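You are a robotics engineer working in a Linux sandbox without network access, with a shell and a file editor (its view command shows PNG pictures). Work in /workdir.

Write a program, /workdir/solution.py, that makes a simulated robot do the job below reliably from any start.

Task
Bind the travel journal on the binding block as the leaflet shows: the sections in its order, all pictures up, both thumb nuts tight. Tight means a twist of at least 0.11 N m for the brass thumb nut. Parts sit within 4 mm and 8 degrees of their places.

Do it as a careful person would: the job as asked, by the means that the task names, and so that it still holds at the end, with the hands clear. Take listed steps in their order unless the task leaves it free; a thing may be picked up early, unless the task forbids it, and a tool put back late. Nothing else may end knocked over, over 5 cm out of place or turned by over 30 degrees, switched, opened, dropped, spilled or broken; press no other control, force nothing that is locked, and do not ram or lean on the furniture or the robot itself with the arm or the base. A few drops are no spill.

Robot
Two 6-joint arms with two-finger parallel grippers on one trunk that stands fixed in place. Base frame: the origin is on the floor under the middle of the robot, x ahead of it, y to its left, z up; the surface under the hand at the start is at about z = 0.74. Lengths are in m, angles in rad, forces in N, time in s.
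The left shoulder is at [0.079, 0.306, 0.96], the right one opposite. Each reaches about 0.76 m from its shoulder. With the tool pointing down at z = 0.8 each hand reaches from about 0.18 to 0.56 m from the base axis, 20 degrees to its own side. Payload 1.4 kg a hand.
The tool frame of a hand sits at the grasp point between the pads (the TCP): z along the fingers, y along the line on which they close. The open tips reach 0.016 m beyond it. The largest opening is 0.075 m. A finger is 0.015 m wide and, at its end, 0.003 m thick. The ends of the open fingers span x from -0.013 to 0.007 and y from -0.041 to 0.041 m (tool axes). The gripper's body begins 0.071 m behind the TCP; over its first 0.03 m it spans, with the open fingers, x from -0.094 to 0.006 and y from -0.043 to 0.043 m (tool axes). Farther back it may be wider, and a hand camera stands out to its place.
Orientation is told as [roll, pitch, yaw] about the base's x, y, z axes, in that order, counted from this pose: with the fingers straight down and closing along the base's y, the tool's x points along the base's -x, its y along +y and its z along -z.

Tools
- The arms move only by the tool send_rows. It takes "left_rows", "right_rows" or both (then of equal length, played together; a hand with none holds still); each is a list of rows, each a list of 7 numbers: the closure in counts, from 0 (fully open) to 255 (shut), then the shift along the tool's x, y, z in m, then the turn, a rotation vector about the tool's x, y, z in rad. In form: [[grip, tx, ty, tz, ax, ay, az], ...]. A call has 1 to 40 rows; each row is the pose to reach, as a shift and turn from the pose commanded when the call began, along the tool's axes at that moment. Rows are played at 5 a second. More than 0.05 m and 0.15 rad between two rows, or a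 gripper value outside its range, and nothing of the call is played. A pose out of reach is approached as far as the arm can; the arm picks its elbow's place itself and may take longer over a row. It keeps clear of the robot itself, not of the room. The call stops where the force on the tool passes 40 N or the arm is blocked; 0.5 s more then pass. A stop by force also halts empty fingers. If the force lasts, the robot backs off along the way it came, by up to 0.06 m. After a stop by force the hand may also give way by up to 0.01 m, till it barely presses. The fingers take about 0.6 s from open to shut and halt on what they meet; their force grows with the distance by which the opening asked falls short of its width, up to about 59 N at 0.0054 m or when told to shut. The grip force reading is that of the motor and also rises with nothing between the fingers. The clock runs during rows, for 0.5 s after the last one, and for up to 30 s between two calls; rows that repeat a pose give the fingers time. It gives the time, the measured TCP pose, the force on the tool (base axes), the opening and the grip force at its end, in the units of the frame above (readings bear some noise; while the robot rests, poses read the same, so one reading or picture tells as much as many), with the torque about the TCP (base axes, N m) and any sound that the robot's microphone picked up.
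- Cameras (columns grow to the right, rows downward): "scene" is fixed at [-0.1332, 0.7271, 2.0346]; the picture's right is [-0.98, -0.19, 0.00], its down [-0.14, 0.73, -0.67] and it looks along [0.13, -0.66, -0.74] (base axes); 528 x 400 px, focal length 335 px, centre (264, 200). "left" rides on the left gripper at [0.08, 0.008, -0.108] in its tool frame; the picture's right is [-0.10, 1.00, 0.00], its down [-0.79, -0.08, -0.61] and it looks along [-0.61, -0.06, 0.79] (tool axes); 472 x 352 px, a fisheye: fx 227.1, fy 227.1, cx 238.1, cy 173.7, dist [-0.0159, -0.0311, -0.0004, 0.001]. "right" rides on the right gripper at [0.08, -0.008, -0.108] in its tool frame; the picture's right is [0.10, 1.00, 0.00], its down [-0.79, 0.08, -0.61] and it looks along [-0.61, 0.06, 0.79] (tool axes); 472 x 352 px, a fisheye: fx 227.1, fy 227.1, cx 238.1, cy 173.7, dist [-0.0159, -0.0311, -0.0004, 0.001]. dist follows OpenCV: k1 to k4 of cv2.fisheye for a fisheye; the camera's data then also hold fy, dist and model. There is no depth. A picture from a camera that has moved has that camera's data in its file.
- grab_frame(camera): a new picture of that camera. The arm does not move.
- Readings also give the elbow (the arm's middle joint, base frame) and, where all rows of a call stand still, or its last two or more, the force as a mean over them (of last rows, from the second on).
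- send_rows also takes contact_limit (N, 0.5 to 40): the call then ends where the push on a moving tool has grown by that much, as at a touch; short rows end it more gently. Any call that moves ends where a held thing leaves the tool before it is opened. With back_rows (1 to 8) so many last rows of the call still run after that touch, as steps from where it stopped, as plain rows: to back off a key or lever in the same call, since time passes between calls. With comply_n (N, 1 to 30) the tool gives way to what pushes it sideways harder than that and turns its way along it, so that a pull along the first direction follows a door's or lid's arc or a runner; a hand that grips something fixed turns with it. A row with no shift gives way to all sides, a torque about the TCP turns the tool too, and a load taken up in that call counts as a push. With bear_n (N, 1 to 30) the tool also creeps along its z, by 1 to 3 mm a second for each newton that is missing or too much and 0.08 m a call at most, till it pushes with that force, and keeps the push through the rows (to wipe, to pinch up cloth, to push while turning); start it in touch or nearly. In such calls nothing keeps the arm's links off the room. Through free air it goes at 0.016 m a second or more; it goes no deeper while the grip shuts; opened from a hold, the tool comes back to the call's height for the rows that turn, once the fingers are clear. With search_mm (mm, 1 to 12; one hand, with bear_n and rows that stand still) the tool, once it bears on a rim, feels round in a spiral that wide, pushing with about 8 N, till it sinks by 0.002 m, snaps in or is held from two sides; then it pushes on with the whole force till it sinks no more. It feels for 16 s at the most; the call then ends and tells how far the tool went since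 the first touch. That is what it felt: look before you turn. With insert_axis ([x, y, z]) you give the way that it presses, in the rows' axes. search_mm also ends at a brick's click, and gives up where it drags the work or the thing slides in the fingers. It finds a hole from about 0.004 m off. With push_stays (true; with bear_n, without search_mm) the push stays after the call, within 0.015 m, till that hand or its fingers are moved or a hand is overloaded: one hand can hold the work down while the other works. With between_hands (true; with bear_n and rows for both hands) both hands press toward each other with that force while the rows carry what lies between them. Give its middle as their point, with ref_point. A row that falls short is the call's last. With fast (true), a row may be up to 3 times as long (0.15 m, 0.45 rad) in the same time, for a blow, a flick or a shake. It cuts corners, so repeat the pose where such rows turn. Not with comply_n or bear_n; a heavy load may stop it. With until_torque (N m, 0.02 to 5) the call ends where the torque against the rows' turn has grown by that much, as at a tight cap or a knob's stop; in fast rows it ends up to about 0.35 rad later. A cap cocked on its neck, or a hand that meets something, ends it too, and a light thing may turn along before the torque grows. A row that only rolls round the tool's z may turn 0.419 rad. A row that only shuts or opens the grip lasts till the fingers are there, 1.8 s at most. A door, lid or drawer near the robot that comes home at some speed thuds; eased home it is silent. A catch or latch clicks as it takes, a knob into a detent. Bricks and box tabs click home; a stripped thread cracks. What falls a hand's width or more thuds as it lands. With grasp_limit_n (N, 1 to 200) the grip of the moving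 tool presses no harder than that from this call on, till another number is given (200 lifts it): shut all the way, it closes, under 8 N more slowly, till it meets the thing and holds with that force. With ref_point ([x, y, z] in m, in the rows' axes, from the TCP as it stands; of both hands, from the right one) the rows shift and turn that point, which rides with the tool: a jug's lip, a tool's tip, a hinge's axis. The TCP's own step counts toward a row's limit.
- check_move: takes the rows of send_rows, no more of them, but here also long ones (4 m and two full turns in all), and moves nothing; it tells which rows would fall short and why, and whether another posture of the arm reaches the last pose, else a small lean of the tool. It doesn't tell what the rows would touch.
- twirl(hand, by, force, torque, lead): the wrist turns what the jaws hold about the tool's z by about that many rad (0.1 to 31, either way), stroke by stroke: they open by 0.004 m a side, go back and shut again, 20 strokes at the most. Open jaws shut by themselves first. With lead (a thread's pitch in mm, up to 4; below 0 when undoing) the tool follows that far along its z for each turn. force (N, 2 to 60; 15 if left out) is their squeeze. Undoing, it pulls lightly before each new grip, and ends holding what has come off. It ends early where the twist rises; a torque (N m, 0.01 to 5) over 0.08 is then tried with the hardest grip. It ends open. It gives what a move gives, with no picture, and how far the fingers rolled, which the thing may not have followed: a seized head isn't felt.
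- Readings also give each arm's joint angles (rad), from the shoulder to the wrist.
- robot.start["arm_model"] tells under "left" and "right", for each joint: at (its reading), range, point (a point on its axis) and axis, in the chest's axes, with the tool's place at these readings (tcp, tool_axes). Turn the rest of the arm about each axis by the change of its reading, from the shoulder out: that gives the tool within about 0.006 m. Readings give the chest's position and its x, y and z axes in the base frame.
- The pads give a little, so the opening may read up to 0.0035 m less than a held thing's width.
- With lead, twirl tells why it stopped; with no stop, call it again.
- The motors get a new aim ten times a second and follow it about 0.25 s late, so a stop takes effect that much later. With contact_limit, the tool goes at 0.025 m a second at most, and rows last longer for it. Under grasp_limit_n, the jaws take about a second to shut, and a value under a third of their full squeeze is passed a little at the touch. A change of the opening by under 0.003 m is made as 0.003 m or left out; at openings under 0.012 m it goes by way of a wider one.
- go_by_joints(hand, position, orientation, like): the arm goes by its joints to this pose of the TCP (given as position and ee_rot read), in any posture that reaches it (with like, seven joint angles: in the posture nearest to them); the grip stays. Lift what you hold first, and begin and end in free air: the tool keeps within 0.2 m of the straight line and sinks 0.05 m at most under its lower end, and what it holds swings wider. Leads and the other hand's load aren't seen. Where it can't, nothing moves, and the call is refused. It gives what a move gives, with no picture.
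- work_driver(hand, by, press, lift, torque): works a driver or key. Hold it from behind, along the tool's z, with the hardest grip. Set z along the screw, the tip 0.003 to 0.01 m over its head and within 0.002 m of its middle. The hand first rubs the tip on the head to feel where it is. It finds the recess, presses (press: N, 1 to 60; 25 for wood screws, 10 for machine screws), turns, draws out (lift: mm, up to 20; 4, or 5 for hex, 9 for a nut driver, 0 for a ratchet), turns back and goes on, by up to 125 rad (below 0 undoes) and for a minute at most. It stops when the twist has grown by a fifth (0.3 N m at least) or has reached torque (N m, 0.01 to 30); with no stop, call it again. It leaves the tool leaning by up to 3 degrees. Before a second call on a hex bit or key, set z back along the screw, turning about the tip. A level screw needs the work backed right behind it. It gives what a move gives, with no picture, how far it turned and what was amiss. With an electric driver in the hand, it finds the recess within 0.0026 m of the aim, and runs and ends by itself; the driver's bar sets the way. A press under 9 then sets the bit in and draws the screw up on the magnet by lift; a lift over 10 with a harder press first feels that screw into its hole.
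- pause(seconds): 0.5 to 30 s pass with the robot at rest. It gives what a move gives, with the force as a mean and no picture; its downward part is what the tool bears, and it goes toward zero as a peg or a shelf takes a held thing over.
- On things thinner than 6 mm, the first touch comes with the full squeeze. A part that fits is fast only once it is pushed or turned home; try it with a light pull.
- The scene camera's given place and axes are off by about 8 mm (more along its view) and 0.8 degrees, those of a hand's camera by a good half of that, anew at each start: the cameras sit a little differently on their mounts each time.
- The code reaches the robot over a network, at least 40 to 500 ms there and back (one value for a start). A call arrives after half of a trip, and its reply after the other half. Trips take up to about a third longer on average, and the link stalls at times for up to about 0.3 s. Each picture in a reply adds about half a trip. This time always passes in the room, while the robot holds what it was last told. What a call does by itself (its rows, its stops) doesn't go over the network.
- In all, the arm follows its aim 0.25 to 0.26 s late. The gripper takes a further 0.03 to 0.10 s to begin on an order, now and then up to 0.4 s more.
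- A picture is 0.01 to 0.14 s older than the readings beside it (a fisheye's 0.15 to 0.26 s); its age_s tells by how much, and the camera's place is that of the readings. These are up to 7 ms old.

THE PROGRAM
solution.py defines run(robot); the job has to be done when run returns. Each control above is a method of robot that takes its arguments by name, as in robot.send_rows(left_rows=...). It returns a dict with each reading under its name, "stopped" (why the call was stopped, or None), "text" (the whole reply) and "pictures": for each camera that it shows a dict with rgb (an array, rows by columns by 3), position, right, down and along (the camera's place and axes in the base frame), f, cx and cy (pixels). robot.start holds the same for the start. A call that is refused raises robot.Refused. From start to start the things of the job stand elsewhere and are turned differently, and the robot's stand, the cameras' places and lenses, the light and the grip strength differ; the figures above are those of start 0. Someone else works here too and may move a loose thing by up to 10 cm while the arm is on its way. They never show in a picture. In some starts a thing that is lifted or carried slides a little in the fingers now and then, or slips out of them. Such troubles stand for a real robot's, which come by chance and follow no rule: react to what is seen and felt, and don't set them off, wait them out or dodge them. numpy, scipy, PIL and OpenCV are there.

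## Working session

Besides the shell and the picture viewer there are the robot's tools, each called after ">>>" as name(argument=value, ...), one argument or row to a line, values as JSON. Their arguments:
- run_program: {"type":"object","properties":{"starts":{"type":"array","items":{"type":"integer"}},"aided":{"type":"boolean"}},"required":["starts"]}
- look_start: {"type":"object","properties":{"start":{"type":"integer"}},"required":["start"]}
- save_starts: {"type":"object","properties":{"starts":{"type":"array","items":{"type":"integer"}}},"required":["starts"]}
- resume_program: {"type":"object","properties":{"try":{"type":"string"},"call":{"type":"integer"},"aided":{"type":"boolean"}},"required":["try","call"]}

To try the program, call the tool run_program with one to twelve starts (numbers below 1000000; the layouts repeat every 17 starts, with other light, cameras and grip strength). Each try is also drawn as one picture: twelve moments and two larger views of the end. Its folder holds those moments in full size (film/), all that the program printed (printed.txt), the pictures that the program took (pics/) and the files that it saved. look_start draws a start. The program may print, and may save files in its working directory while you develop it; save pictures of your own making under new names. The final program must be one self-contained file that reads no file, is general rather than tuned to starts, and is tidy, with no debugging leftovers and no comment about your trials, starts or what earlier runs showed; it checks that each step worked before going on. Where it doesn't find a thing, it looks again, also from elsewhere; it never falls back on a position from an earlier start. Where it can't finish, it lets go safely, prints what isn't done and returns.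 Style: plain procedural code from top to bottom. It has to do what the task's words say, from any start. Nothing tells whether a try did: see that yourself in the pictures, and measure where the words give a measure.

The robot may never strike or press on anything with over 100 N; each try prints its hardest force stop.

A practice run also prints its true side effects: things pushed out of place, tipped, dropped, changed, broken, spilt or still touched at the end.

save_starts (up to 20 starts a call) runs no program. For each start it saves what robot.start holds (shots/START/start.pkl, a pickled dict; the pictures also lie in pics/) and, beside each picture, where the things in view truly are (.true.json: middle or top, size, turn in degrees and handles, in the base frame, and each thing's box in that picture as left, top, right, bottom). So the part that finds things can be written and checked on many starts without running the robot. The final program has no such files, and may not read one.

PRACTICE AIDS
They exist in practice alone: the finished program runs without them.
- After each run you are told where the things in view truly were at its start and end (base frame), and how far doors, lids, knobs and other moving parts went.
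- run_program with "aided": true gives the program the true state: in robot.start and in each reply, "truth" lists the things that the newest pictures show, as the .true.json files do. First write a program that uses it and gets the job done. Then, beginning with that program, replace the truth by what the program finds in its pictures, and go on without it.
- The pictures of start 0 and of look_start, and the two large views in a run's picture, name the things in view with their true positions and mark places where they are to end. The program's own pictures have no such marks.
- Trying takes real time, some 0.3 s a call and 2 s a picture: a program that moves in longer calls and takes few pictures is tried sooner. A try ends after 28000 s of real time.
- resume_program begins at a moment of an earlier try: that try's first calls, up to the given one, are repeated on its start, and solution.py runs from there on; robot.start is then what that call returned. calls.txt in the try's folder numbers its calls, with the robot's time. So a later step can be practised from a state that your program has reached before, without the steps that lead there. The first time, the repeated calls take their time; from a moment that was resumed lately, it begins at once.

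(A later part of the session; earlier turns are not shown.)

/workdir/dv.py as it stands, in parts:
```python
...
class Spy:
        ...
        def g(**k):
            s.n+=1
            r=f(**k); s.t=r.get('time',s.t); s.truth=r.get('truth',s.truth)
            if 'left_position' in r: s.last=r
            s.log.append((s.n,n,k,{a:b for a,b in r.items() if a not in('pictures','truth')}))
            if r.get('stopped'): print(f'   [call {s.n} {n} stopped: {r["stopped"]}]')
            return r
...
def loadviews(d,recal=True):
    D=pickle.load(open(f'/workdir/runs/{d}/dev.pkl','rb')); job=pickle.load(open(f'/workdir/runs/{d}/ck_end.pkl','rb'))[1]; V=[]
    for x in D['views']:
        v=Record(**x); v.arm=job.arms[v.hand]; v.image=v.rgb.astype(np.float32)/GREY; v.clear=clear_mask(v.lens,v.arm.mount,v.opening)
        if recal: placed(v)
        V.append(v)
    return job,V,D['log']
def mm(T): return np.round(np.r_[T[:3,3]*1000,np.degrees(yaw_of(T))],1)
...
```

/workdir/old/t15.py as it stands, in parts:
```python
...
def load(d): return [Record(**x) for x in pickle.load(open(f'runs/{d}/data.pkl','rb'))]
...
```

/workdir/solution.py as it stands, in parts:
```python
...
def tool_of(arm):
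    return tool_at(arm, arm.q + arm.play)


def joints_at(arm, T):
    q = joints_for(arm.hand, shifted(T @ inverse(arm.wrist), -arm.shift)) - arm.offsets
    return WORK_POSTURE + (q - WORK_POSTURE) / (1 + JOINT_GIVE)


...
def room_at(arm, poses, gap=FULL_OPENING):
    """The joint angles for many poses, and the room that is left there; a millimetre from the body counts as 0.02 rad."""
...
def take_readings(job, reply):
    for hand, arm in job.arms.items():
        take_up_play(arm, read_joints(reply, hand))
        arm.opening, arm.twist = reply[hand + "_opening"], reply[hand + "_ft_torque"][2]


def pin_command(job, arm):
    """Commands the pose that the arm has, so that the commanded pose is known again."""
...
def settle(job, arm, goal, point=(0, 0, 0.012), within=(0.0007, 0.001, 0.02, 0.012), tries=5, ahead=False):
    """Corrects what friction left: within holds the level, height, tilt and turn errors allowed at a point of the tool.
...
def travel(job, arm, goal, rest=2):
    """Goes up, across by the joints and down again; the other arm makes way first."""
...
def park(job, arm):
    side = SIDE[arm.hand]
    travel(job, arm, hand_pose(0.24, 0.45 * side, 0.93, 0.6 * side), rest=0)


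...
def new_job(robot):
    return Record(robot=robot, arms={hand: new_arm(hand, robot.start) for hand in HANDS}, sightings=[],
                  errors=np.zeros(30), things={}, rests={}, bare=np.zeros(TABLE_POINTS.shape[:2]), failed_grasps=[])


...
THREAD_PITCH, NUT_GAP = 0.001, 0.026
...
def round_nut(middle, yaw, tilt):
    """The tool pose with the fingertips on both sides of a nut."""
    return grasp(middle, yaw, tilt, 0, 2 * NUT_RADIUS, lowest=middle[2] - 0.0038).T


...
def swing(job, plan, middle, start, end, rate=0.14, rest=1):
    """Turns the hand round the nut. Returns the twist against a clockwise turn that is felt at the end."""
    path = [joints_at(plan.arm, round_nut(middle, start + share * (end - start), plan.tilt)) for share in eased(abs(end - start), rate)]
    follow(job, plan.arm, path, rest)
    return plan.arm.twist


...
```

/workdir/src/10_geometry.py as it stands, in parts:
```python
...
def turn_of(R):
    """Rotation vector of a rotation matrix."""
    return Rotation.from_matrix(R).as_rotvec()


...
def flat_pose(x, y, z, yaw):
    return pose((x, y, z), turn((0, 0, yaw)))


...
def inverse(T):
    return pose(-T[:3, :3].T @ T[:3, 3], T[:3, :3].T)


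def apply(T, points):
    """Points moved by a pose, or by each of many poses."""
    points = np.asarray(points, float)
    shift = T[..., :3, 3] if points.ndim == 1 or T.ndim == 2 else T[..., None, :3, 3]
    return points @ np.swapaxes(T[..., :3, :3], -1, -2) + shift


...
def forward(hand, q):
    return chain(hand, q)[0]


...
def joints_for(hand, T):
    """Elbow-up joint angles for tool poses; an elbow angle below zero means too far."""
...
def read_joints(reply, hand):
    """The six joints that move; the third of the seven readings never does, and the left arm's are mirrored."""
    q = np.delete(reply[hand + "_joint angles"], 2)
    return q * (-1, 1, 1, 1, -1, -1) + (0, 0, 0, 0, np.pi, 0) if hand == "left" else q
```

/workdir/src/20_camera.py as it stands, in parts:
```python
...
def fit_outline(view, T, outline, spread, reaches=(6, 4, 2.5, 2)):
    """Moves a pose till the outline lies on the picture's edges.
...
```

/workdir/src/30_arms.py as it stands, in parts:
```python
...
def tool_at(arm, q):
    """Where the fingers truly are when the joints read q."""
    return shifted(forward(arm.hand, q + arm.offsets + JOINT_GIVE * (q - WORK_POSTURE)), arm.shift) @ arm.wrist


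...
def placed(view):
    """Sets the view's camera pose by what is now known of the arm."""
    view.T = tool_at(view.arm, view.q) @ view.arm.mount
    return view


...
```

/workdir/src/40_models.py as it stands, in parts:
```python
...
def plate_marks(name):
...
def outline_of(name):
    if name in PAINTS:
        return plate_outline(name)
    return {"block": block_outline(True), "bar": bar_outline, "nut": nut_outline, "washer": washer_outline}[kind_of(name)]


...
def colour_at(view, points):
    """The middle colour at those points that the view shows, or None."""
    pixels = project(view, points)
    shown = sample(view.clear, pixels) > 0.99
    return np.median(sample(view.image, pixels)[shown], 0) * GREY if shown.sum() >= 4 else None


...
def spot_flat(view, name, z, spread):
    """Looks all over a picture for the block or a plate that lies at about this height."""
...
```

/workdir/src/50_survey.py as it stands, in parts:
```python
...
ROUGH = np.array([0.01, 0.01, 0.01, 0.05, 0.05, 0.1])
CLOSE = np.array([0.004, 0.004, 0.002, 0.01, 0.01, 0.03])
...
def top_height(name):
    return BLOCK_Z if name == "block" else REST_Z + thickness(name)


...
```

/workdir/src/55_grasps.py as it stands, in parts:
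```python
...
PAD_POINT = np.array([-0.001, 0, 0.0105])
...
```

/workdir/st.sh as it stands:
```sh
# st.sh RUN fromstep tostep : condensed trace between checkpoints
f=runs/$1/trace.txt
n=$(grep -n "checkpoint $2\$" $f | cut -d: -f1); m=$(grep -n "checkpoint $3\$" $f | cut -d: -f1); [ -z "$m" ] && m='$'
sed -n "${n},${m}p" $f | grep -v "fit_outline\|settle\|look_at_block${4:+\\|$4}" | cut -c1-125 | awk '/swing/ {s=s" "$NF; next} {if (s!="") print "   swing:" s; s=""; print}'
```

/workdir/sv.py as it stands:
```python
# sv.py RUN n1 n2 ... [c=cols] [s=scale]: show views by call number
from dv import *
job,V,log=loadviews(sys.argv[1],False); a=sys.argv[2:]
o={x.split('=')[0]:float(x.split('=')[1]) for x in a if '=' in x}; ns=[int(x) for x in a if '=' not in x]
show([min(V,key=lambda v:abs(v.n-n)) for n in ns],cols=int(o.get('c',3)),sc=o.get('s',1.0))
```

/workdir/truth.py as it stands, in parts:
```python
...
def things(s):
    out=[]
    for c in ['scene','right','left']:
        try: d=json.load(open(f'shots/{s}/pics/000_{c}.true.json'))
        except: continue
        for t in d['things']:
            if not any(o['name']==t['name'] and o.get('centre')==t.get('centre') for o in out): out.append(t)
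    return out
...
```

```bash
cd /workdir && cat > t30.py <<'E'
from dv import *
job,V,log=loadviews('029_start16',False)
j0=pickle.load(open('runs/029_start16/ck_0.pkl','rb'))[1]
print({n:mm(t.T).tolist() for n,t in j0.things.items() if n in('back','front','block')})
S=[v for v in V if v.tag.startswith('survey_views')]
for v in S:
    v.arm=j0.arms[v.hand]; placed(v)
    f=spot_flat(v,'back',top_height('back'),ROUGH)
    T=flat_pose(0.257,0.216,0.7575,np.radians(-90)); g=fit_outline(v,T,outline_of('back'),CLOSE,(4,2.5,2))
    c=colour_at(v,apply(T,plate_marks('back')[0][1]))
    print(v.n,v.hand,None if not f else (mm(f.T).tolist(),round(f.support,2),round(f.seen,2),f.count),'| true',round(g.support,2),round(g.seen,2),g.count,c)
E
python t30.py; cat src/20_camera.py
```

```text
{'block': [406.4, 175.9, 770.0, -101.7], 'back': [688.9, -628.9, 757.5, -88.7], 'front': [546.6, 215.0, 757.5, -95.9]}
8 left None | true 0.0 0.0 0 None
10 left None | true 0.0 0.0 0 None
12 left ([134.9, 398.9, 757.4, 90.4], np.float64(0.63), 0.69, 55) | true 0.91 1.0 115 [75.68 62.62 55.44]
14 left None | true 0.76 1.0 96 [41.63 30.62 24.01]
16 left None | true 0.97 0.29 36 [47.87 36.83 30.65]
18 left None | true 0.0 0.0 0 None
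20 left None | true 0.82 0.75 78 [58.24 46.05 38.84]
23 right ([682.9, -622.5, 764.0, -96.1], np.float64(0.62), 1.0, 78) | true 0.0 0.0 0 None
25 right None | true 0.0 0.0 0 None
27 right None | true 0.93 0.45 53 [47.28 40.81 34.49]
29 right None | true 0.82 0.63 66 [38.95 32.36 26.06]
31 right ([337.3, -133.2, 754.4, 1.2], np.float64(0.67), 0.69, 58) | true 0.95 0.44 53 [41.81 34.59 28.7 ]
33 right None | true 0.0 0.0 0 None
35 right None | true 0.0 0.0 0 None
38 left None | true 0.0 0.0 0 None
40 left None | true 0.0 0.0 0 None
42 left ([257.4, 217.3, 753.7, -90.5], np.float64(0.84), 1.0, 106) | true 0.84 1.0 106 [90.58 75.4  67.82]
44 left None | true 0.74 0.74 69 [46.42 35.17 28.89]
46 left None | true 0.0 0.0 0 None
48 left None | true 0.0 0.0 0 None
50 left None | true 0.67 0.65 55 [62.81 50.47 42.57]
52 right ([734.0, -592.0, 757.2, -90.0], np.float64(0.7), 0.96, 85) | true 0.0 0.0 0 None
54 right ([428.7, -129.0, 737.9, -175.4], np.float64(0.65), 0.89, 73) | true 0.0 0.0 0 None
57 right None | true 0.93 0.12 14 [50.7  42.08 36.13]
59 right None | true 0.85 1.0 107 [44.56 36.44 30.27]
61 right None | true 0.67 0.12 10 [49.2  40.19 28.02]
63 right ([619.3, -20.4, 757.7, 85.1], np.float64(0.6), 1.0, 76) | true 0.0 0.0 0 None
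65 right None | true 0.0 0.0 0 None


# ---------------------------------------------------------------- hand cameras

GREY = 110.0


def make_lens(picture):
    return Record(f=picture["f"], centre=np.array([picture["cx"], picture["cy"]]),
                  k=np.asarray(picture["dist"], float), size=picture["rgb"].shape[1::-1])


def distortion(lens, angle):
    a2 = angle * angle
    return 1 + a2 * (lens.k[0] + a2 * (lens.k[1] + a2 * (lens.k[2] + a2 * lens.k[3])))


def pixels_of(lens, points):
    """Pixels of points given in the camera's frame."""
    r = np.hypot(points[..., 0], points[..., 1]) + 1e-12
    angle = np.minimum(np.arctan2(r, points[..., 2]), 1.45)
    return points[..., :2] * (lens.f * angle * distortion(lens, angle) / r)[..., None] + lens.centre


def rays_of(lens, pixels):
    """Unit rays, in the camera's frame, through pixels."""
    x = (np.asarray(pixels, float) - lens.centre) / lens.f
    r = np.linalg.norm(x, axis=-1) + 1e-12
    angle = r.copy()
    for _ in range(10):
        angle = np.minimum(r / distortion(lens, angle), 1.45)
    return np.concatenate([x * (np.sin(angle) / r)[..., None], np.cos(angle)[..., None]], -1)


def project(view, points):
    return pixels_of(view.lens, (np.asarray(points, float) - view.T[:3, 3]) @ view.T[:3, :3])


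def on_plane(view, pixels, z):
    """Where the rays through pixels meet the level plane at height z."""
    rays = rays_of(view.lens, pixels) @ view.T[:3, :3].T
    return view.T[:3, 3] + rays * ((z - view.T[2, 3]) / np.minimum(rays[..., 2], -1e-3))[..., None]


def sample(image, pixels):
    """Interpolated image values; the result has the pixels' shape."""
    flat = np.asarray(pixels, np.float32).reshape(-1, 2)
    count = len(flat)
    padded = np.zeros((-(-max(count, 1) // 1024) * 1024, 2), np.float32)
    padded[:count] = flat
    values = cv2.remap(image, padded.reshape(-1, 1024, 2), None, cv2.INTER_LINEAR)
    return values.reshape((-1,) + image.shape[2:])[:count].reshape(np.shape(pixels)[:-1] + image.shape[2:])


# One finger's outline as its camera sees it, in tool axes from the pad's face: back, tip, inner edge.
FINGER_OUTLINE = 1e-3 * np.array([(6.3, 17.6, -37.9), (5.75, 7.4, -12.4), (5.4, 2.55, 15.9), (4.55, 0.3, 16.0),
                                  (-5.8, 0.3, 16.65), (-17.9, 0.1, 2.0), (-51.3, 2.3, -35.2)])
FINGER_ROOT = 1e-3 * np.array([(-70, 3, -58), (6, 0, -66), (6, 27, -64), (6, 24, -50)])
TIP_DEPTH = 0.016
GRIPPER_FRONT = 1e-3 * np.array([(6, y, -60) for y in np.linspace(-64, 64, 9)])


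def clear_mask(lens, mount, opening):
    """Pixels that show the room: inside the lens's circle and not hidden by the gripper."""
    width, height = lens.size
    columns, rows = np.meshgrid(np.arange(width), np.arange(height))
    inside = np.hypot(columns - lens.centre[0], rows - lens.centre[1]) < 0.98 * width / 2
    inside &= (rows > 1) & (columns > 1) & (columns < width - 2)
    hidden = np.zeros((height, width), np.uint8)
    to_camera = inverse(mount)
    for sign in (1, -1):
        corners = (np.vstack([FINGER_OUTLINE, FINGER_ROOT]) + (0, opening / 2, 0)) * (1, sign, 1)
        ring = np.vstack([np.linspace(a, b, 5) for a, b in zip(corners, np.roll(corners, -1, 0))])
        cv2.fillPoly(hidden, [np.round(pixels_of(lens, apply(to_camera, ring))).astype(np.int32)], 1)
    front = pixels_of(lens, apply(to_camera, GRIPPER_FRONT))
    body = np.vstack([front, (front[-1, 0], height), (front[0, 0], height)])
    cv2.fillPoly(hidden, [np.round(body).astype(np.int32)], 1)
    hidden = cv2.dilate(hidden, cv2.getStructuringElement(cv2.MORPH_ELLIPSE, (5, 5)))
    return (inside & (hidden == 0)).astype(np.float32)


def without(view, corners):
    """The view with what lies behind a convex body masked out."""
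    corners = np.asarray(corners, float)
    between = np.vstack([corners * t + corners[:, None].reshape(-1, 1, 3) * (1 - t) for t in (0, 0.25, 0.5)])
    pixels = np.round(project(view, between.reshape(-1, 3))).astype(np.int32)
    hidden = np.zeros(view.clear.shape, np.uint8)
    cv2.fillConvexPoly(hidden, cv2.convexHull(pixels), 1)
    masked = Record(**vars(view))
    masked.clear = view.clear * (cv2.dilate(hidden, np.ones((5, 5), np.uint8)) == 0)
    return masked


# ---------------------------------------------------------------- fitting outlines to edges

def line_edge(a, b, outward, like, spacing=0.004, sigma=0.35):
    """Sample points of a straight edge; like() rates the colour expected on its inner side."""
    a, b = np.array(a, float), np.array(b, float)
    count = max(2, int(round(np.linalg.norm(b - a) / spacing)))
    points = a + ((np.arange(count) + 0.5) / count)[:, None] * (b - a)
    return Record(points=points, tangents=np.tile(unit(b - a), (count, 1)),
                  outward=np.tile(unit(outward), (count, 1)), like=like, sigma=sigma)


def arc_edge(centre, radius, angles, sense, like, sigma=0.35):
    """Sample points of a circle about z; sense is 1 for a disc's rim and -1 for a hole's."""
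    radial = np.stack([np.cos(angles), np.sin(angles), np.zeros(len(angles))], 1)
    return Record(points=np.array(centre, float) + radius * radial, tangents=np.cross(UP, radial),
                  outward=sense * radial, like=like, sigma=sigma)


def find_edges(view, T, edges, reach):
    """Searches across each modelled edge point for the picture's edge."""
    sizes = [len(e.points) for e in edges]
    local = np.vstack([e.points for e in edges])
    points = apply(T, local)
    at = project(view, points)
    along = unit(project(view, points + 1e-4 * np.vstack([e.tangents for e in edges]) @ T[:3, :3].T) - at)
    out = project(view, points + 1e-4 * np.vstack([e.outward for e in edges]) @ T[:3, :3].T) - at
    normal = along[:, ::-1] * (-1, 1)
    normal = normal * np.where((normal * out).sum(1) < 0, -1, 1)[:, None]
    steps = np.arange(-np.ceil(reach) - 2.5, np.ceil(reach) + 2.6, 0.5)
    grid = at[:, None] + steps[None, :, None] * normal[:, None]
    profile = sum(sample(view.image, grid + k * along[:, None]) for k in (-0.8, 0, 0.8)) / 3
    strength = np.linalg.norm(profile[:, 4:] - profile[:, :-4], axis=2)[:, 2:-2]
    likeness = np.vstack([e.like(p) for e, p in zip(edges, np.split(profile, np.cumsum(sizes)[:-1]))])
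    clear = sample(view.clear, grid) > 0.99
    offsets = steps[5:-5]
    before, peak, after = strength[:, :-2], strength[:, 1:-1], strength[:, 2:]
    inner, outer = likeness[:, 1:-9], likeness[:, 9:-1]
    score = np.sqrt(peak) * inner * (1.15 - np.minimum(outer / (inner + 1e-3), 1))
    score *= (peak >= before) & (peak > after) & (peak > 0.07) & clear[:, 3:-7] & clear[:, 7:-3]
    score *= (inner > 0.15) * np.exp(-0.5 * (offsets / (0.8 * reach)) ** 2)
    rows, best = np.arange(len(at)), score.argmax(1)
    a, b, c = before[rows, best], peak[rows, best], after[rows, best]
    shift = offsets[best] + 0.25 * (a - c) / np.minimum(a - 2 * b + c, -1e-6)
    middle = len(steps) // 2
    visible = clear[:, middle - 3:middle + 4].all(1)
    found = visible & (score[rows, best] > 0)
    sigma = np.repeat([e.sigma for e in edges], sizes) * np.hypot(1, 0.2 / np.maximum(b, 1e-3))
    return Record(local=local[found], pixels=(at + shift[:, None] * normal)[found], normal=normal[found],
                  sigma=sigma[found], visible=int(visible.sum()), total=len(at),
                  edge=np.repeat(np.arange(len(edges)), sizes)[found])


def edge_errors(view, T, found):
    """Pixel errors of the found edge points, and how they change as the pose is nudged."""
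    points = apply(T, found.local)
    at = project(view, points)
    slope = np.stack([((project(view, points + 1e-5 * e) - at) * found.normal).sum(1) / 1e-5 for e in np.eye(3)], 1)
    return ((found.pixels - at) * found.normal).sum(1), np.hstack([slope, np.cross(points - T[:3, 3], slope)])


def fit_outline(view, T, outline, spread, reaches=(6, 4, 2.5, 2)):
    """Moves a pose till the outline lies on the picture's edges.

    outline(eye) gives the edges for a camera at eye in the thing's frame; spread holds how far
    the pose may be off (six standard deviations, or their covariance).
    """
    spread = np.asarray(spread, float)
    prior = np.zeros((7, 7))
    prior[:6, :6] = np.diag(spread ** -2.0) if spread.ndim == 1 else np.linalg.inv(spread)
    prior[6, 6] = 0.1 ** -2
    guess, swell = T, 0.0
    for reach in reaches:
        found = find_edges(view, T, outline(apply(inverse(T), view.T[:3, 3])), reach)
        if len(found.local) < 6:
            return Record(T=guess, support=0.0, seen=found.visible / found.total, count=0, info=np.zeros((6, 6)))
        for scale in (reach, 0.5 * reach, max(0.25 * reach, 0.6)):
            errors, slopes = edge_errors(view, T, found)
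            errors, slopes = errors - swell, np.c_[slopes, np.ones(len(errors))]
            weights = 1 / ((1 + (errors / scale) ** 2) ** 2 * (found.sigma ** 2 + (0.2 * scale) ** 2))
            info = slopes.T @ (slopes * weights[:, None])
            step = np.linalg.solve(info + prior, slopes.T @ (weights * errors) - prior @ np.r_[difference(T, guess), swell])
            T, swell = nudged(T, step[:6]), swell + step[6]
    good = np.abs(edge_errors(view, T, found)[0] - swell) < 0.9
    info = info[:6, :6] - np.outer(info[:6, 6], info[6, :6]) / (info[6, 6] + prior[6, 6])
    return Record(T=T, support=good.sum() / max(found.visible, 1), seen=found.visible / found.total,
                  count=int(good.sum()), info=info, found=found, good=good)


def worth(fit):
    return fit.count * fit.support ** 2


def fit_flat(view, T, outline, spread, reaches=(8, 5, 3, 2, 2)):
    """Fits a plate or the block. Their edges run side by side, so a fit that is not good is tried from nearby too."""
    fits = [fit_outline(view, T, outline, spread, reaches)]
    for u, v in ((0, 0), (4, 0), (-4, 0), (8, 0), (-8, 0), (0, 4), (0, -4)) if fits[0].support < 0.93 else ():
        fits.append(fit_outline(view, T @ pose((u / 1000, v / 1000, 0)), outline, spread, (12, 8, 5, 3, 2, 2)))
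    return max(fits, key=lambda fit: worth(fit) * (1.15 if fit is fits[0] else 1))


def like_paint(colour, dimmest=0.6, brightest=1.55, spread=0.09, sheens=(0,)):
    """Rates colours by their nearness to a paint under dimmer or brighter light, which may burn it out."""
    gains = np.geomspace(dimmest, brightest, 2 + int(np.log(brightest / dimmest) / 0.12))
    shades = np.vstack([np.hypot(gains[:, None] * colour, sheen) for sheen in sheens])
    shades = (np.minimum(shades, 255) / GREY).astype(np.float32)
    sizes = (shades ** 2).sum(1)
    scales = (spread * np.sqrt(sizes) + 0.04) ** -2

    def rate(values):
        misses = ((values ** 2).sum(-1)[..., None] - 2 * values @ shades.T + sizes) * scales
        return np.exp(-0.5 * misses.min(-1))
    return rate


def highest(level):
    """Rates the parts of each profile by a level, from its lowest to its highest."""
    low, high = level.min(-1, keepdims=True), level.max(-1, keepdims=True)
    return 0.05 + 0.95 * (level - low) / (high - low + 1e-3)


def like_any(values):
    return np.ones(values.shape[:-1], np.float32)


def like_darker(values):
    return highest(-values.sum(-1))


def like_brighter(values):
    return highest(values.sum(-1))


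def brassiness(values):
    return values @ np.float32([0.8, 0.4, -1.2]) / (values.sum(-1) + 0.3) ** 0.75


def like_brass(values):
    return highest(brassiness(values))


def like_shiny(values):
    """Rates brass that may be burnt out by the light."""
    return highest(brassiness(values) + 2.5 * np.maximum(values[..., 1] - 1.8, 0))


def finger_edges(opening):
    edges = []
    for sign in (1, -1):
        corners = (FINGER_OUTLINE + (0, opening / 2, 0)) * (1, sign, 1)
        outward = [(0, sign, 0), (0, sign, 0), (0, 0, 1), (0, -sign, 0), (0, -sign, 0), (0, -sign, 0)]
        for a, b, out in zip(corners[:-1], corners[1:], outward):
            trim = 0.08 if np.linalg.norm(b - a) > 0.004 else 0.1
            edges.append(line_edge(a + trim * (b - a), b - trim * (b - a), out, like_darker, 0.003))
    return edges


def find_mount(view, nominal, opening):
    """The camera's true place on its hand, from the fingers in a picture with a light background."""
    own = Record(image=view.image, lens=view.lens, T=np.eye(4), clear=np.ones(view.image.shape[:2], np.float32))
    edges = finger_edges(opening)
    lever = np.eye(6)
    lever[:3, 3:] = np.cross(np.eye(3), inverse(nominal)[:3, 3]).T
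    spread = lever @ np.diag([0.0035] * 3 + [0.005] * 3) ** 2 @ lever.T
    fit = fit_outline(own, inverse(nominal), lambda eye: edges, spread, (18, 12, 8, 5, 3, 2, 2))
    return inverse(fit.T), fit.support


# ---------------------------------------------------------------- searching a picture for a flat pattern

WORK_AREA = np.array([[0.12, -0.66], [0.86, 0.66]])


def patch(u0, u1, v0, v1, step=0.008):
    """Points spread over a rectangle."""
    u, v = np.meshgrid(*[np.linspace(a, b, 1 + int(round((b - a) / step))) for a, b in ((u0, u1), (v0, v1))])
    return np.stack([u.ravel(), v.ravel(), 0 * u.ravel()], 1)


def border(u0, u1, v0, v1, step=0.012):
    return np.vstack([patch(u0, u1, v0, v0, step), patch(u0, u1, v1, v1, step),
                      patch(u0, u0, v0, v1, step), patch(u1, u1, v0, v1, step)])


def from_above(view, z, cell, area=WORK_AREA, farthest=0.5):
    """The picture laid out on the level plane at height z."""
    low = np.maximum(area[0], view.T[:2, 3] - farthest)
    high = np.maximum(np.minimum(area[1], view.T[:2, 3] + farthest), low + 4 * cell)
    x, y = np.meshgrid(np.arange(low[0], high[0], cell), np.arange(low[1], high[1], cell), indexing="ij")
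    points = np.stack([x, y, np.full(x.shape, z)], -1)
    pixels = project(view, points)
    clear = (sample(view.clear, pixels) > 0.99) & (np.linalg.norm(points - view.T[:3, 3], axis=-1) < farthest)
    return Record(image=sample(view.image, pixels), clear=clear.astype(np.float32), points=points, cell=cell)


def match_pattern(plan, marks, yaws, count=2, stride=2):
    """The best flat poses of a pattern in a plan. Each mark is a colour rating, its points and its weight."""
    maps = [rate(plan.image) * plan.clear for rate, _, _ in marks]
    size = np.linalg.norm(marks[0][1], axis=1).max()
    box = 2 * int(size / plan.cell) + 1
    filled = cv2.boxFilter(maps[0], -1, (box, box), normalize=False, borderType=cv2.BORDER_CONSTANT) * plan.cell ** 2
    spots = np.argwhere(filled[::stride, ::stride] > 0.25 * len(marks[0][1]) * 0.008 ** 2) * stride
    if not len(spots):
        return []
    pad = int(max(np.linalg.norm(points, axis=1).max() for _, points, _ in marks) / plan.cell) + 2
    width = plan.clear.shape[1] + 2 * pad
    clear, maps = np.pad(plan.clear, pad).ravel(), [np.pad(m, pad).ravel() for m in maps]
    origins = (spots + pad) @ (width, 1)
    scores = np.zeros((len(spots), len(yaws)))
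    for k, yaw in enumerate(yaws):
        for values, (_, points, weight) in zip(maps, marks):
            at = origins[:, None] + np.round((points @ turn((0, 0, yaw)).T)[:, :2] / plan.cell).astype(int) @ (width, 1)
            seen = clear[at].mean(1)
            scores[:, k] += weight * values[at].mean(1) / np.maximum(seen, 0.65 if weight > 0 else 0.3)
    found = []
    for _ in range(count):
        spot, k = np.unravel_index(scores.argmax(), scores.shape)
        if scores[spot, k] > 0.3:
            found.append(flat_pose(*plan.points[tuple(spots[spot])], yaws[k]))
        near = np.linalg.norm(spots - spots[spot], axis=1) * plan.cell < 0.6 * size
        scores[np.ix_(near, np.abs(wrap(yaws - yaws[k])) < 0.7)] = 0
    return found
```

```bash
cd /workdir; ./st.sh 029_start2 11 end "plan_move\|see block" | head -120
```

```text
 459   1198 ## checkpoint 11
 459   1198 put_washer first washer [-73.  18.   0.]
 459   1198  inspect_small first washer
 462   1210   fit_small  -> fit s1.00 v1.00 m1.00 <517.3 -329.1 758.0 y-0.0 l0.0>
 464   1217   fit_small  -> fit s1.00 v1.00 m1.00 <516.8 -329.1 758.1 y0.0 l0.0>
 464   1217   inspect_small -> True
 464   1217  pick first washer R c2.2 p[0. 0. 0.] t0 r0 y-90 via<359.9 6.1 751.5 y40.0 l0.0>
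 466   1226   fit_small  -> fit s0.91 v1.00 m0.91 <517.5 -329.3 758.5 y0.0 l0.0>
 466   1226   see first washer -> <517.5 -329.3 758.5 y0.0 l0.0>
 466   1226   feel_floor  -> <517.5 -329.3 758.5 y0.0 l0.0>
 469   1234   shut -> 17.2
 471   1236   see_held  -> 5.31e-05
 471   1236   pick -> True
 471   1236  put_down 
 473   1245   see_held  -> 3.181e-05
 476   1253  pick first washer L c1.2 p[0. 0. 0.] t20 r0 y-105
 479   1265   fit_small  -> fit s0.94 v1.00 m0.94 <355.5 0.7 746.1 y40.1 l0.0>
 479   1265   see first washer -> <355.5 0.7 746.1 y40.1 l0.0>
 480   1269   feel_floor  -> <355.4 1.1 746.5 y40.1 l0.0>
 485   1278   shut -> 16.5
 487   1281   see_held  -> 8.172e-05
 487   1281   pick -> True
 489   1288  see_held  -> 0.0001842
 494   1299  too_high  -> -0.007208
 497   1303  fit_small  -> fit s0.88 v1.00 m0.77 <533.6 84.5 811.7 y-96.6 l0.1>
 497   1303 ## checkpoint 12
 497   1303 put_washer second washer [-73. -18.   0.]
 497   1303  inspect_small second washer
 500   1314   fit_small  -> fit s0.91 v1.00 m0.91 <567.4 -329.1 757.0 y-0.0 l0.0>
 502   1321   fit_small  -> fit s1.00 v1.00 m1.00 <566.9 -328.7 758.9 y-0.0 l0.0>
 502   1321   inspect_small -> True
 502   1321  pick second washer R c1.7 p[0. 0. 0.] t0 r0 y-105 via<359.9 6.1 751.5 y60.0 l0.0>
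 504   1331   fit_small  -> fit s0.79 v1.00 m0.79 <567.6 -329.6 758.4 y0.0 l0.0>
 504   1331   see second washer -> <567.6 -329.6 758.4 y0.0 l0.0>
 504   1331   feel_floor  -> <567.6 -329.6 758.4 y0.0 l0.0>
 506   1337   shut -> 16.7
 508   1339   see_held  -> 0.0002677
 508   1339   pick -> True
 508   1339  put_down 
 510   1348   see_held  -> 0.0001289
 513   1356  pick second washer L c0.7 p[0. 0. 0.] t10 r0 y-15
 516   1368   fit_small  -> fit s0.85 v1.00 m0.85 <359.3 6.5 746.0 y60.0 l0.0>
 516   1368   see second washer -> <359.3 6.5 746.0 y60.0 l0.0>
 517   1371   feel_floor  -> <359.0 6.2 746.5 y60.0 l0.0>
 521   1380   shut -> 16.7
 523   1382   see_held  -> 0.001074
 523   1382   pick -> True
 526   1392  see_held  -> 0.0001279
 533   1408  too_high  -> -0.00364
 536   1412  fit_small  -> fit s0.70 v1.00 m0.63 <501.0 85.9 812.1 y-96.6 l0.0>
 536   1412 ## checkpoint 13
 536   1412 put_nut first nut [-73.  18.   0.]
 536   1412  inspect_small first nut
 538   1417   fit_small  -> fit s0.11 v1.00 m0.00 <399.8 -424.2 746.4 y0.0 l0.0>
 541   1430   fit_small  -> fit s0.95 v1.00 m0.95 <364.6 -374.6 748.6 y-1.9 l0.0>
 541   1430   inspect_small -> True
 541   1430  pick first nut R c2.6 p[0. 0. 0.] t0 r0 y-90 via<359.9 6.1 755.5 y40.0 l0.0>
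 543   1439   fit_small  -> fit s0.92 v1.00 m0.92 <366.4 -374.5 746.9 y-1.2 l0.0>
 543   1439   see first nut -> <366.4 -374.5 746.9 y-1.2 l0.0>
 544   1443   feel_floor  -> <366.4 -374.7 746.5 y-1.2 l0.0>
 548   1451   shut -> 15.3
 550   1454   see_held  -> 0.0002574
 550   1454   pick -> True
 550   1454  put_down 
 552   1463   see_held  -> 0.0001661
 555   1470  pick first nut L c1.3 p[0. 0. 0.] t-20 r0 y15
 558   1482   fit_small  -> fit s0.84 v1.00 m0.84 <359.7 4.6 751.1 y40.5 l0.0>
 558   1482   see first nut -> <359.7 4.6 751.1 y40.5 l0.0>
 559   1486   feel_floor  -> <359.8 4.7 750.5 y40.5 l0.0>
 562   1493   shut -> 15.3
 564   1495   see_held  -> 0.0007053
 564   1495   pick -> True
 564   1495  feel_nut L .
 567   1504   too_high  -> -0.001688
 567   1504   see_held  -> 0.0002502
 569   1509  see_held  -> 7.91e-05
 574   1521  too_high  -> -0.000486
 576   1524  see_held  -> 0.0002589
 578   1532  too_high  -> -0.005254
 581   1535  fit_small  -> fit s0.82 v1.00 m0.77 <535.5 83.8 830.5 y-96.7 l0.0>
 583   1541  fit_small  -> fit s0.92 v1.00 m0.85 <532.5 85.1 826.7 y-96.8 l0.0>
 583   1541 ## checkpoint 14
 583   1541 put_nut second nut [-73. -18.   0.]
 583   1541  inspect_small second nut
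 586   1551   fit_small  -> fit s0.95 v1.00 m0.95 <707.8 -385.8 746.7 y0.1 l0.0>
 588   1557   fit_small  -> fit s0.87 v1.00 m0.86 <705.4 -384.9 745.0 y-0.0 l0.0>
 588   1557   inspect_small -> True
 588   1557  pick second nut R c3.0 p[0. 0. 0.] t43 r0 y-15 via<359.9 6.1 755.5 y80.0 l0.0>
 590   1563   fit_small  -> fit s0.75 v1.00 m0.43 <705.4 -385.2 744.4 y0.1 l0.0>
 590   1563   see second nut -> <705.4 -385.2 744.4 y0.1 l0.0>
 591   1567   feel_floor  -> <700.5 -384.3 746.5 y0.1 l0.0>
 597   1578   pick -> False
 597   1578  inspect_small second nut
 599   1583   fit_small  -> fit s0.95 v1.00 m0.95 <704.6 -383.7 746.2 y0.1 l0.0>
 601   1589   fit_small  -> fit s0.92 v1.00 m0.92 <703.6 -384.8 746.2 y0.1 l0.0>
 601   1589   inspect_small -> True
 601   1589  pick second nut R c3.0 p[0. 0. 0.] t48 r0 y15 via<359.9 6.1 755.5 y80.0 l0.0>
 603   1595   fit_small  -> fit s0.61 v1.00 m0.25 <703.4 -385.4 744.8 y0.1 l0.0>
 603   1595   see second nut -> None
 603   1595   pick -> False
 603   1595  inspect_small second nut
 605   1601   fit_small  -> fit s0.87 v1.00 m0.84 <705.8 -385.2 745.6 y0.2 l0.0>
 607   1607   fit_small  -> fit s0.89 v1.00 m0.89 <704.6 -384.9 745.1 y0.2 l0.0>
 607   1607   inspect_small -> True
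 607   1607  pick second nut R c4.4 p[0. 0. 0.] t43 r0 y-15 via<359.9 6.1 755.5 y80.0 l0.0>
 609   1613   fit_small  -> fit s0.89 v1.00 m0.42 <702.2 -384.2 745.2 y0.2 l0.0>
 609   1613   see second nut -> <702.2 -384.2 745.2 y0.2 l0.0>
 610   1617   feel_floor  -> <699.3 -383.6 746.5 y0.2 l0.0>
 615   1627   shut -> 15.1
 617   1629   see_held  -> 0.007712
 617   1629   pick -> True
 617   1629  put_down 
 620   1640   see_held  -> 0
 623   1648  pick second nut L c0.3 p[0. 0. 0.] t0 r0 y-30
 626   1660   fit_small  -> fit s0.82 v1.00 m0.82 <358.1 3.9 750.9 y80.0 l0.0>
 626   1660   see second nut -> <358.1 3.9 750.9 y80.0 l0.0>
 627   1664   feel_floor  -> <358.3 4.1 750.5 y80.0 l0.0>
 632   1674   shut -> 15.3
 634   1676   see_held  -> 0.0005707
 634   1676   pick -> True
```

```bash
cd /workdir && ./st.sh 029_start2 14 end "plan_move\|see block" | sed -n '/ 634 /,$p' | head -50; cat > tt.py <<'E'
# tt.py RUN a b name.. : truth of things per view between calls
import pickle,sys,numpy as np
sys.path.insert(0,'/workdir'); from dv import *
D=pickle.load(open(f'/workdir/runs/{sys.argv[1]}/dev.pkl','rb')); a,b=map(int,sys.argv[2:4]); last=None
for v in D['views']:
    if a<=v['n']<=b:
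        s=' | '.join(f"{t['name'].split()[-1][:4]} {np.round(np.array(t['centre'])*1e3,1).tolist()} {t.get('yaw',0):.0f}" for t in v['truth'] or [] if any(k in t['name'] for k in sys.argv[4:]))
        if s!=last: print(v['n'],v['tag'][:22],s)
        last=s
E
python tt.py 029_start2 555 690 'post bar' nut
```

```text
 634   1676   see_held  -> 0.0005707
 634   1676   pick -> True
 634   1676  feel_nut L .
 637   1686   too_high  -> -0.001886
 637   1686   see_held  -> 0.0006769
 639   1691  see_held  -> 0.0003506
 647   1707  too_high  -> -0.006336
 650   1710  fit_small  -> fit s0.84 v1.00 m0.84 <497.6 87.3 828.4 y-96.7 l0.0>
 650   1710 ## checkpoint 15
 650   1710 square_stack 
 650   1710  find_block 
 657   1735  shut -> 56.0
 659   1740 ## checkpoint 16
 659   1740 tighten first nut
 659   1740  find_block 
 662   1750  plan_strokes  -> L t28 -1.57..0.71
 664   1756  fit_small  -> fit s0.87 v1.00 m0.73 <536.1 84.6 826.1 y-96.9 l0.0>
 668   1764  shut -> 15.3
 668   1764  grip_nut  -> [535.3  85.1 826. ]
   swing: 0.02 -0.04
 675   1781  shut -> 0.0
 675   1781  !! grip_nut: the fingers missed the first nut
 675   1781 free_hands 
 677   1784 tighten first nut
 677   1784  find_block 
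 679   1789  plan_strokes  -> L t28 -1.57..0.71
 681   1795  fit_small  -> fit s0.29 v1.00 m0.00 <533.6 88.4 825.7 y-96.7 l0.0>
 681   1795  !! tighten: the first nut is not to be seen on its post
 681   1795 free_hands 
 683   1799 tighten first nut
 683   1799  find_block 
 685   1804  plan_strokes  -> L t28 -1.57..0.71
 687   1809  fit_small  -> fit s0.29 v1.00 m0.00 <533.4 87.4 825.7 y-96.7 l0.0>
 687   1809  !! tighten: the first nut is not to be seen on its post
 687   1809 free_hands 
 689   1814 tighten first nut
 689   1814  find_block 
 691   1818  plan_strokes  -> L t28 -1.57..0.71
 693   1824  fit_small  -> fit s0.32 v1.00 m0.00 <532.3 87.6 825.7 y-96.6 l0.0>
 693   1824  !! tighten: the first nut is not to be seen on its post
 693   1824 free_hands 
 695   1828 tighten first nut
 695   1828  find_block 
 697   1833  plan_strokes  -> L t28 -1.57..0.71
 699   1838  fit_small  -> fit s0.29 v1.00 m0.00 <532.3 87.4 825.7 y-96.7 l0.0>
 699   1838  !! tighten: the first nut is not to be seen on its post
 699   1838 free_hands 
 701   1842 tighten first nut
 701   1842  find_block 
 703   1847  plan_strokes  -> L t28 -1.57..0.71
558 pick:first nut bar [515.0, 88.0, 796.0] 83 | nut [360.0, 5.0, 750.0] 68
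564 pick:first nut bar [515.0, 88.0, 796.0] 83 | nut [358.0, 6.0, 769.0] 68
567 feel_nut:first nut bar [515.0, 88.0, 796.0] 83 | nut [514.0, 42.0, 814.0] 103
569 look_at_block:first nu bar [515.0, 88.0, 796.0] 83 | nut [539.0, 90.0, 856.0] 102
576 look_at_block:first nu bar [515.0, 88.0, 796.0] 83 | nut [535.0, 92.0, 848.0] 102
581 <lambda>:first nut bar [515.0, 88.0, 796.0] 83 | nut [533.0, 86.0, 826.0] 102
583 look_at:first nut bar [515.0, 88.0, 796.0] 83 | nut [708.0, -383.0, 746.0] -103 | nut [533.0, 86.0, 826.0] 102
617 pick:second nut bar [515.0, 88.0, 796.0] 83 | nut [706.0, -384.0, 762.0] -103 | nut [533.0, 86.0, 826.0] 102
620 put_down:second nut bar [515.0, 88.0, 796.0] 83 | nut [358.0, 6.0, 769.0] -7 | nut [533.0, 86.0, 826.0] 102
626 pick:second nut bar [515.0, 88.0, 796.0] 83 | nut [359.0, 4.0, 750.0] -8 | nut [533.0, 86.0, 826.0] 102
634 pick:second nut bar [515.0, 88.0, 796.0] 83 | nut [358.0, 5.0, 770.0] -8 | nut [533.0, 86.0, 826.0] 102
637 feel_nut:second nut bar [515.0, 88.0, 796.0] 83 | nut [508.0, 61.0, 814.0] 32 | nut [533.0, 86.0, 826.0] 102
639 look_at_block:second n bar [515.0, 88.0, 796.0] 83 | nut [502.0, 96.0, 856.0] 32 | nut [533.0, 86.0, 826.0] 102
650 <lambda>:second nut bar [515.0, 88.0, 796.0] 83 | nut [497.0, 90.0, 826.0] 32 | nut [533.0, 86.0, 826.0] 102
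655 square_stack: nut [497.0, 90.0, 826.0] 32 | nut [533.0, 86.0, 826.0] 102
664 tighten:first nut bar [515.0, 88.0, 796.0] 84 | nut [497.0, 90.0, 826.0] 32 | nut [533.0, 86.0, 826.0] 102
672 grip_nut:first nut bar [523.0, 82.0, 802.0] 83 | nut [514.0, 79.0, 836.0] 36 | nut [548.0, 76.0, 826.0] -83
679 look_at:first nut bar [531.0, 79.0, 806.0] 94 | nut [532.0, 73.0, 841.0] 52 | nut [562.0, 78.0, 822.0] -73
681 tighten:first nut bar [532.0, 79.0, 806.0] 94 | nut [532.0, 74.0, 841.0] 52 | nut [562.0, 79.0, 822.0] -73
685 look_at:first nut bar [532.0, 79.0, 806.0] 94 | nut [534.0, 74.0, 841.0] 52 | nut [564.0, 79.0, 821.0] -73
```

```bash
cd /workdir && cat > t31.py <<'E'
from dv import *
job,V,log=loadviews(sys.argv[1],False); a,b=map(int,sys.argv[2:4]); hand=sys.argv[4]; arm=job.arms[hand]
for n,name,k,r in log:
    if a<=n<=b and hand+'_position' in r:
        q=read_joints(r,hand); T=tool_at(arm,q); rows=k.get(hand+'_rows')
        print(n,name[:6],len(rows) if rows else '', 'pad',np.round(apply(T,PAD_POINT)*1e3,1),'q',np.round(q,3),'F',r[hand+'_contact_force'],'tz',r[hand+'_ft_torque'][2],'op',r[hand+'_opening'],r.get('stopped') or '')
E
python t31.py 029_start2 662 676 left; python sv.py 029_start2 664 672 679 c=3 s=1; echo; ./st.sh 029_start14 16 end "plan_move\|see block" | head -70
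```

```text
663 send_r 19 pad [533.5  89.3 849.6] q [-0.49  1.11  0.62  1.3   1.1  -1.14] F [-0.9, -0.3, 1.8] tz -0.02 op 0.0252 
665 send_r 12 pad [537.9  82.3 845.9] q [-0.5   1.11  0.64  1.26  1.1  -1.14] F [2.0, -1.0, 0.1] tz 0.0 op 0.0252 
667 send_r 3 pad [535.2  84.1 829.7] q [-0.5   1.15  0.62  1.27  1.1  -1.14] F [0.4, 0.6, 0.1] tz -0.03 op 0.0252 
668 send_r 6 pad [536.9  84.  829.8] q [-0.49  1.16  0.6   1.28  1.1  -1.14] F [-0.3, 0.1, 0.7] tz 0.0 op 0.0153 
669 send_r 21 pad [535.5  84.8 828.8] q [-0.34  1.13  0.67  1.24  2.02  1.2 ] F [1.6, -0.4, 3.9] tz 0.02 op 0.0148 
670 send_r 3 pad [536.8  84.6 829.3] q [-0.34  1.14  0.65  1.25  2.03  1.21] F [1.2, 0.2, 0.0] tz -0.02 op 0.0259 
671 send_r 21 pad [532.5  86.7 831.8] q [-0.5   1.1   0.71  1.22  1.1  -1.13] F [-4.3, 2.6, 0.9] tz -0.04 op 0.0259 
673 send_r 3 pad [528.5  90.1 828.2] q [-0.49  1.1   0.72  1.23  1.1  -1.13] F [-2.1, 1.1, 2.2] tz 0.01 op 0.0258 
674 send_r 3 pad [529.   89.7 828.3] q [-0.49  1.1   0.72  1.23  1.1  -1.14] F [1.6, 0.3, 0.1] tz 0.02 op 0.0258 
675 send_r 6 pad [526.5  91.5 828.4] q [-0.49  1.11  0.71  1.25  1.1  -1.14] F [-1.1, 1.4, -0.3] tz -0.03 op 0.0 
676 pause  pad [526.9  91.2 828.9] q [-0.49  1.11  0.71  1.25  1.1  -1.14] F [-1.2, -0.2, 0.2] tz 0.01 op 0.0 

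 429   1071 ## checkpoint 16
 429   1071 tighten first nut
 429   1071  find_block 
 432   1082  plan_strokes  -> L t0 -2.56..1.52
 434   1089  fit_small  -> fit s0.95 v1.00 m0.95 <404.3 102.8 826.2 y-74.7 l0.0>
 438   1097  shut -> 14.6
 438   1097  grip_nut  -> [404.6 103.  826. ]
   swing: 0.1 -0.03
 446   1120  shut -> 15.3
 446   1120  grip_nut  -> [404.4 101.4 825.4]
   swing: 0.06 0.01
 455   1144  shut -> 15.0
 455   1144  grip_nut  -> [404.4 101.4 824.7]
   swing: 0.03 0
 463   1167  shut -> 15.3
 463   1167  grip_nut  -> [404.6 101.1 824.1]
   swing: 0.04 -0.06
 471   1190  shut -> 15.0
 471   1190  grip_nut  -> [404.1 101.1 823.4]
   swing: 0.02 -0.04
 479   1213  shut -> 15.3
 479   1213  grip_nut  -> [403.9 100.7 822.8]
   swing: 0.04 -0.03
 487   1236  shut -> 15.3
 487   1236  grip_nut  -> [404.2 101.5 822.1]
   swing: 0.07 -0.02
 495   1259  shut -> 15.0
 495   1259  grip_nut  -> [404.  101.2 821.5]
   swing: 0.05 0.03
 503   1282  shut -> 15.3
 503   1282  grip_nut  -> [403.9 101.3 820.8]
   swing: 0.04 -0.05
 511   1305  shut -> 15.0
 511   1305  grip_nut  -> [403.7 101.  820.5]
   swing: 0.11 -0.01
 520   1329  shut -> 14.3
 520   1329  grip_nut  -> [404.2 100.7 820.5]
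   swing: 0.2 0.2 0.28
 525   1339 ## checkpoint 17
 525   1339 tighten second nut
 525   1339  find_block 
 527   1345  plan_strokes  -> L t0 -2.63..1.45
 529   1352  fit_small  -> fit s0.84 v1.00 m0.84 <370.2 93.2 826.1 y-74.3 l0.0>
 533   1359  shut -> 15.3
 533   1359  grip_nut  -> [370.   93.4 826. ]
   swing: 0 -0.03
 542   1384  shut -> 15.0
 542   1384  grip_nut  -> [369.5  92.2 825.4]
   swing: 0.05 -0.02
 551   1408  shut -> 15.3
 551   1408  grip_nut  -> [369.6  91.9 824.7]
   swing: 0 0.02
 560   1432  shut -> 15.0
 560   1432  grip_nut  -> [369.   92.1 824.1]
   swing: 0.06 -0.05
 568   1456  shut -> 15.3
 568   1456  grip_nut  -> [369.   92.1 823.4]
   swing: 0.04 0
 576   1478  shut -> 15.0
 576   1478  grip_nut  -> [369.8  92.8 822.8]
   swing: 0.02 0
 585   1503  shut -> 15.0
 585   1503  grip_nut  -> [369.2  92.7 822.1]
   swing: 0.02 -0.04
 594   1527  shut -> 15.0
 594   1527  grip_nut  -> [369.9  92.7 821.5]
   swing: 0.04 -0.02
 602   1550  shut -> 15.0
 602   1550  grip_nut  -> [370.3  92.7 820.8]
   swing: 0.04 -0.02
```

View /workdir/v/a.png

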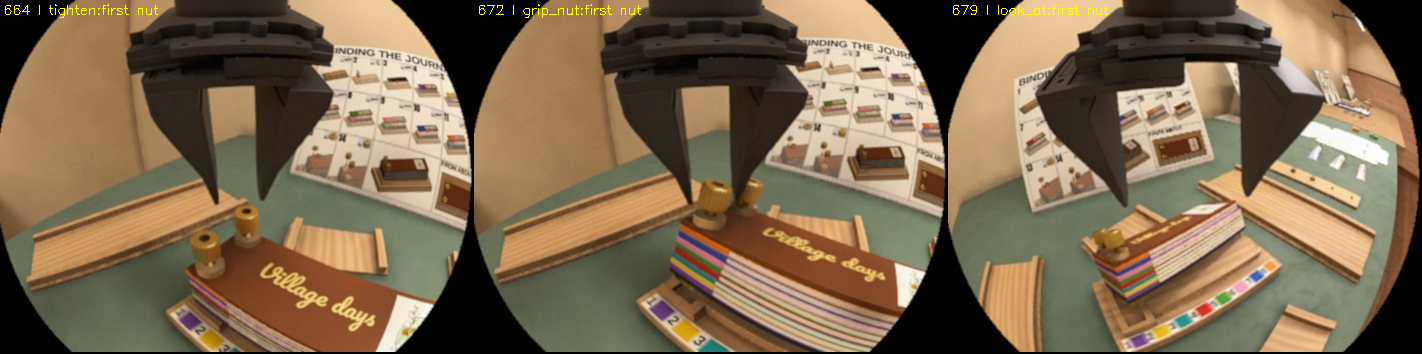

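```bash
cd /workdir && cat src/10_geometry.py | sed -n '/^HANDS/,$p' | head -90; cat > e30.py <<'E'

def run(robot):
    np.set_printoptions(linewidth=200, suppress=True, precision=1)
    job = new_job(robot); arm = job.arms["left"]
    for a in job.arms.values(): pin_command(job, a)
    park(job, job.arms["right"])
    out = open("exp.txt", "w")
    arm.gap = NUT_GAP
    middle = np.array([0.50, 0.085, 0.88])
    travel(job, arm, round_nut(middle, -0.4, 0.3))
    q0 = arm.q.copy()
    for j, rate in ((0, .09), (1, .06), (2, .12), (3, .25), (4, .25), (5, .4)):
        for s in (1, -1):
            sign = s * (-1 if j in (1, 2, 3) else 1) * (-1 if j == 2 else 1) * (-1 if j == 2 else 1)
            base = joints_for("left", arm.command)
            rows = []
            for k in (1, 2):
                T = forward("left", base + np.eye(6)[j] * sign * rate * k); rel = inverse(arm.command) @ T
                rows.append([160.] + rel[:3, 3].tolist() + turn_of(rel[:3, :3]).tolist())
            r = robot.send_rows(left_rows=rows, fast=True); arm.command = T
            qs = [read_joints(r, "left")]; ts = [r["time"]]
            for _ in range(3):
                r2 = robot.pause(seconds=0.5); qs.append(read_joints(r2, "left")); ts.append(r2["time"])
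            take_readings(job, r2)
            print("joint", j + 1, "v", sign * rate * 5, "short", (np.array([base[j] + sign * rate * 2 - q[j] for q in qs]) * 1e3 * sign), "t", np.array(ts) - ts[0], r["stopped"], "reach" in r["text"], file=out)
    pin_command(job, arm)
    for middle, tilt, low, high in (((0.535, 0.085, 0.86), 28, -1.57, 0.71), ((0.50, 0.085, 0.86), 14, -1.9, 1.0), ((0.40, 0.1, 0.86), 0, -2.5, 1.5), ((0.40, 0.1, 0.86), 14, -2.2, 1.2)):
        middle = np.array(middle); tilt = np.radians(tilt)
        yaws = np.arange(low, high, 0.03); room = room_at(arm, np.array([round_nut(middle, y, tilt) for y in yaws]), NUT_GAP)[1]
        ok = yaws[room > 0.03]; low, high = ok.min(), ok.max()
        plan = Record(arm=arm, tilt=tilt, low=low, high=high)
        travel(job, arm, round_nut(middle, high, tilt)); settle(job, arm, round_nut(middle, high, tilt), PAD_POINT, (0.001, 0.001, 0.03, 0.1), 2)
        print("case", middle, np.degrees(tilt), round(low, 2), round(high, 2), file=out)
        ys = np.linspace(high, low, 7); ys = np.r_[ys, ys[-2::-1]]
        for a, b in zip(ys[:-1], ys[1:]):
            swing(job, plan, middle, a, b); T = round_nut(middle, b, tilt)
            print("  %.2f" % b, (apply(tool_of(arm), PAD_POINT) - apply(T, PAD_POINT)) * 1e3, "dq", (arm.q + arm.play - joints_at(arm, T)) * 1e3, "q", joints_at(arm, T) * 10, file=out)
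    out.close()
E
cat src/*.py e30.py > solution.py
```

```text
HANDS = ("left", "right")
SIDE = {"left": 1.0, "right": -1.0}
TOOL_DOWN = np.diag([-1.0, 1.0, -1.0])
UP = np.array([0.0, 0.0, 1.0])

# Both arms' joint angles are kept in the right arm's sense.
JOINT_LOW = np.array([-1.2, -1.4, 0.55, -1.49, 0.2, -2.02])
JOINT_HIGH = np.array([1.2, 2.0, 2.9, 1.49, 2.94, 2.02])
SHOULDER_X, SHOULDER_Y, SHOULDER_Z, SHOULDER_OUT = 0.06, 0.3, 0.96, 0.02
UPPER_ARM, FOREARM, FOREARM_RISE, WRIST_DROP = 0.264, 0.245, 0.06, 0.074
WRIST_TO_TCP = np.array([0.044, 0.0, 0.1662])


def unit(v):
    v = np.asarray(v, float)
    return v / (np.linalg.norm(v, axis=-1, keepdims=True) + 1e-12)


def wrap(angle):
    return (angle + np.pi) % (2 * np.pi) - np.pi


def turn(w):
    """Rotation matrix of a rotation vector."""
    return cv2.Rodrigues(np.array(w, float))[0]


def turn_of(R):
    """Rotation vector of a rotation matrix."""
    return Rotation.from_matrix(R).as_rotvec()


def pose(p=(0, 0, 0), R=None):
    T = np.eye(4)
    T[:3, 3] = p
    if R is not None:
        T[:3, :3] = R
    return T


def flat_pose(x, y, z, yaw):
    return pose((x, y, z), turn((0, 0, yaw)))


def yaw_of(T):
    return np.arctan2(T[1, 0], T[0, 0])


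def inverse(T):
    return pose(-T[:3, :3].T @ T[:3, 3], T[:3, :3].T)


def apply(T, points):
    """Points moved by a pose, or by each of many poses."""
    points = np.asarray(points, float)
    shift = T[..., :3, 3] if points.ndim == 1 or T.ndim == 2 else T[..., None, :3, 3]
    return points @ np.swapaxes(T[..., :3, :3], -1, -2) + shift


def shifted(T, d):
    """The pose moved by d in the base frame."""
    T = T.copy()
    T[..., :3, 3] += d
    return T


def nudged(T, d):
    """The pose moved by d[:3] and turned by d[3:] about its own origin, in the outer frame's axes."""
    return pose(T[:3, 3] + d[:3], turn(d[3:]) @ T[:3, :3])


def difference(A, B):
    """The six numbers by which nudged() takes B to A."""
    return np.r_[A[:3, 3] - B[:3, 3], turn_of(A[:3, :3] @ B[:3, :3].T)]


def between(A, B, share):
    return nudged(A, share * difference(B, A))


def distance(A, B):
    """Level distance between two poses."""
    return np.linalg.norm(A[:2, 3] - B[:2, 3])


def about(axis, angles):
    """Rotation matrices about one of the three axes."""
    R = np.tile(np.eye(3), np.shape(angles) + (1, 1))
    i, j = (axis + 1) % 3, (axis + 2) % 3
    R[..., i, i] = R[..., j, j] = np.cos(angles)
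```

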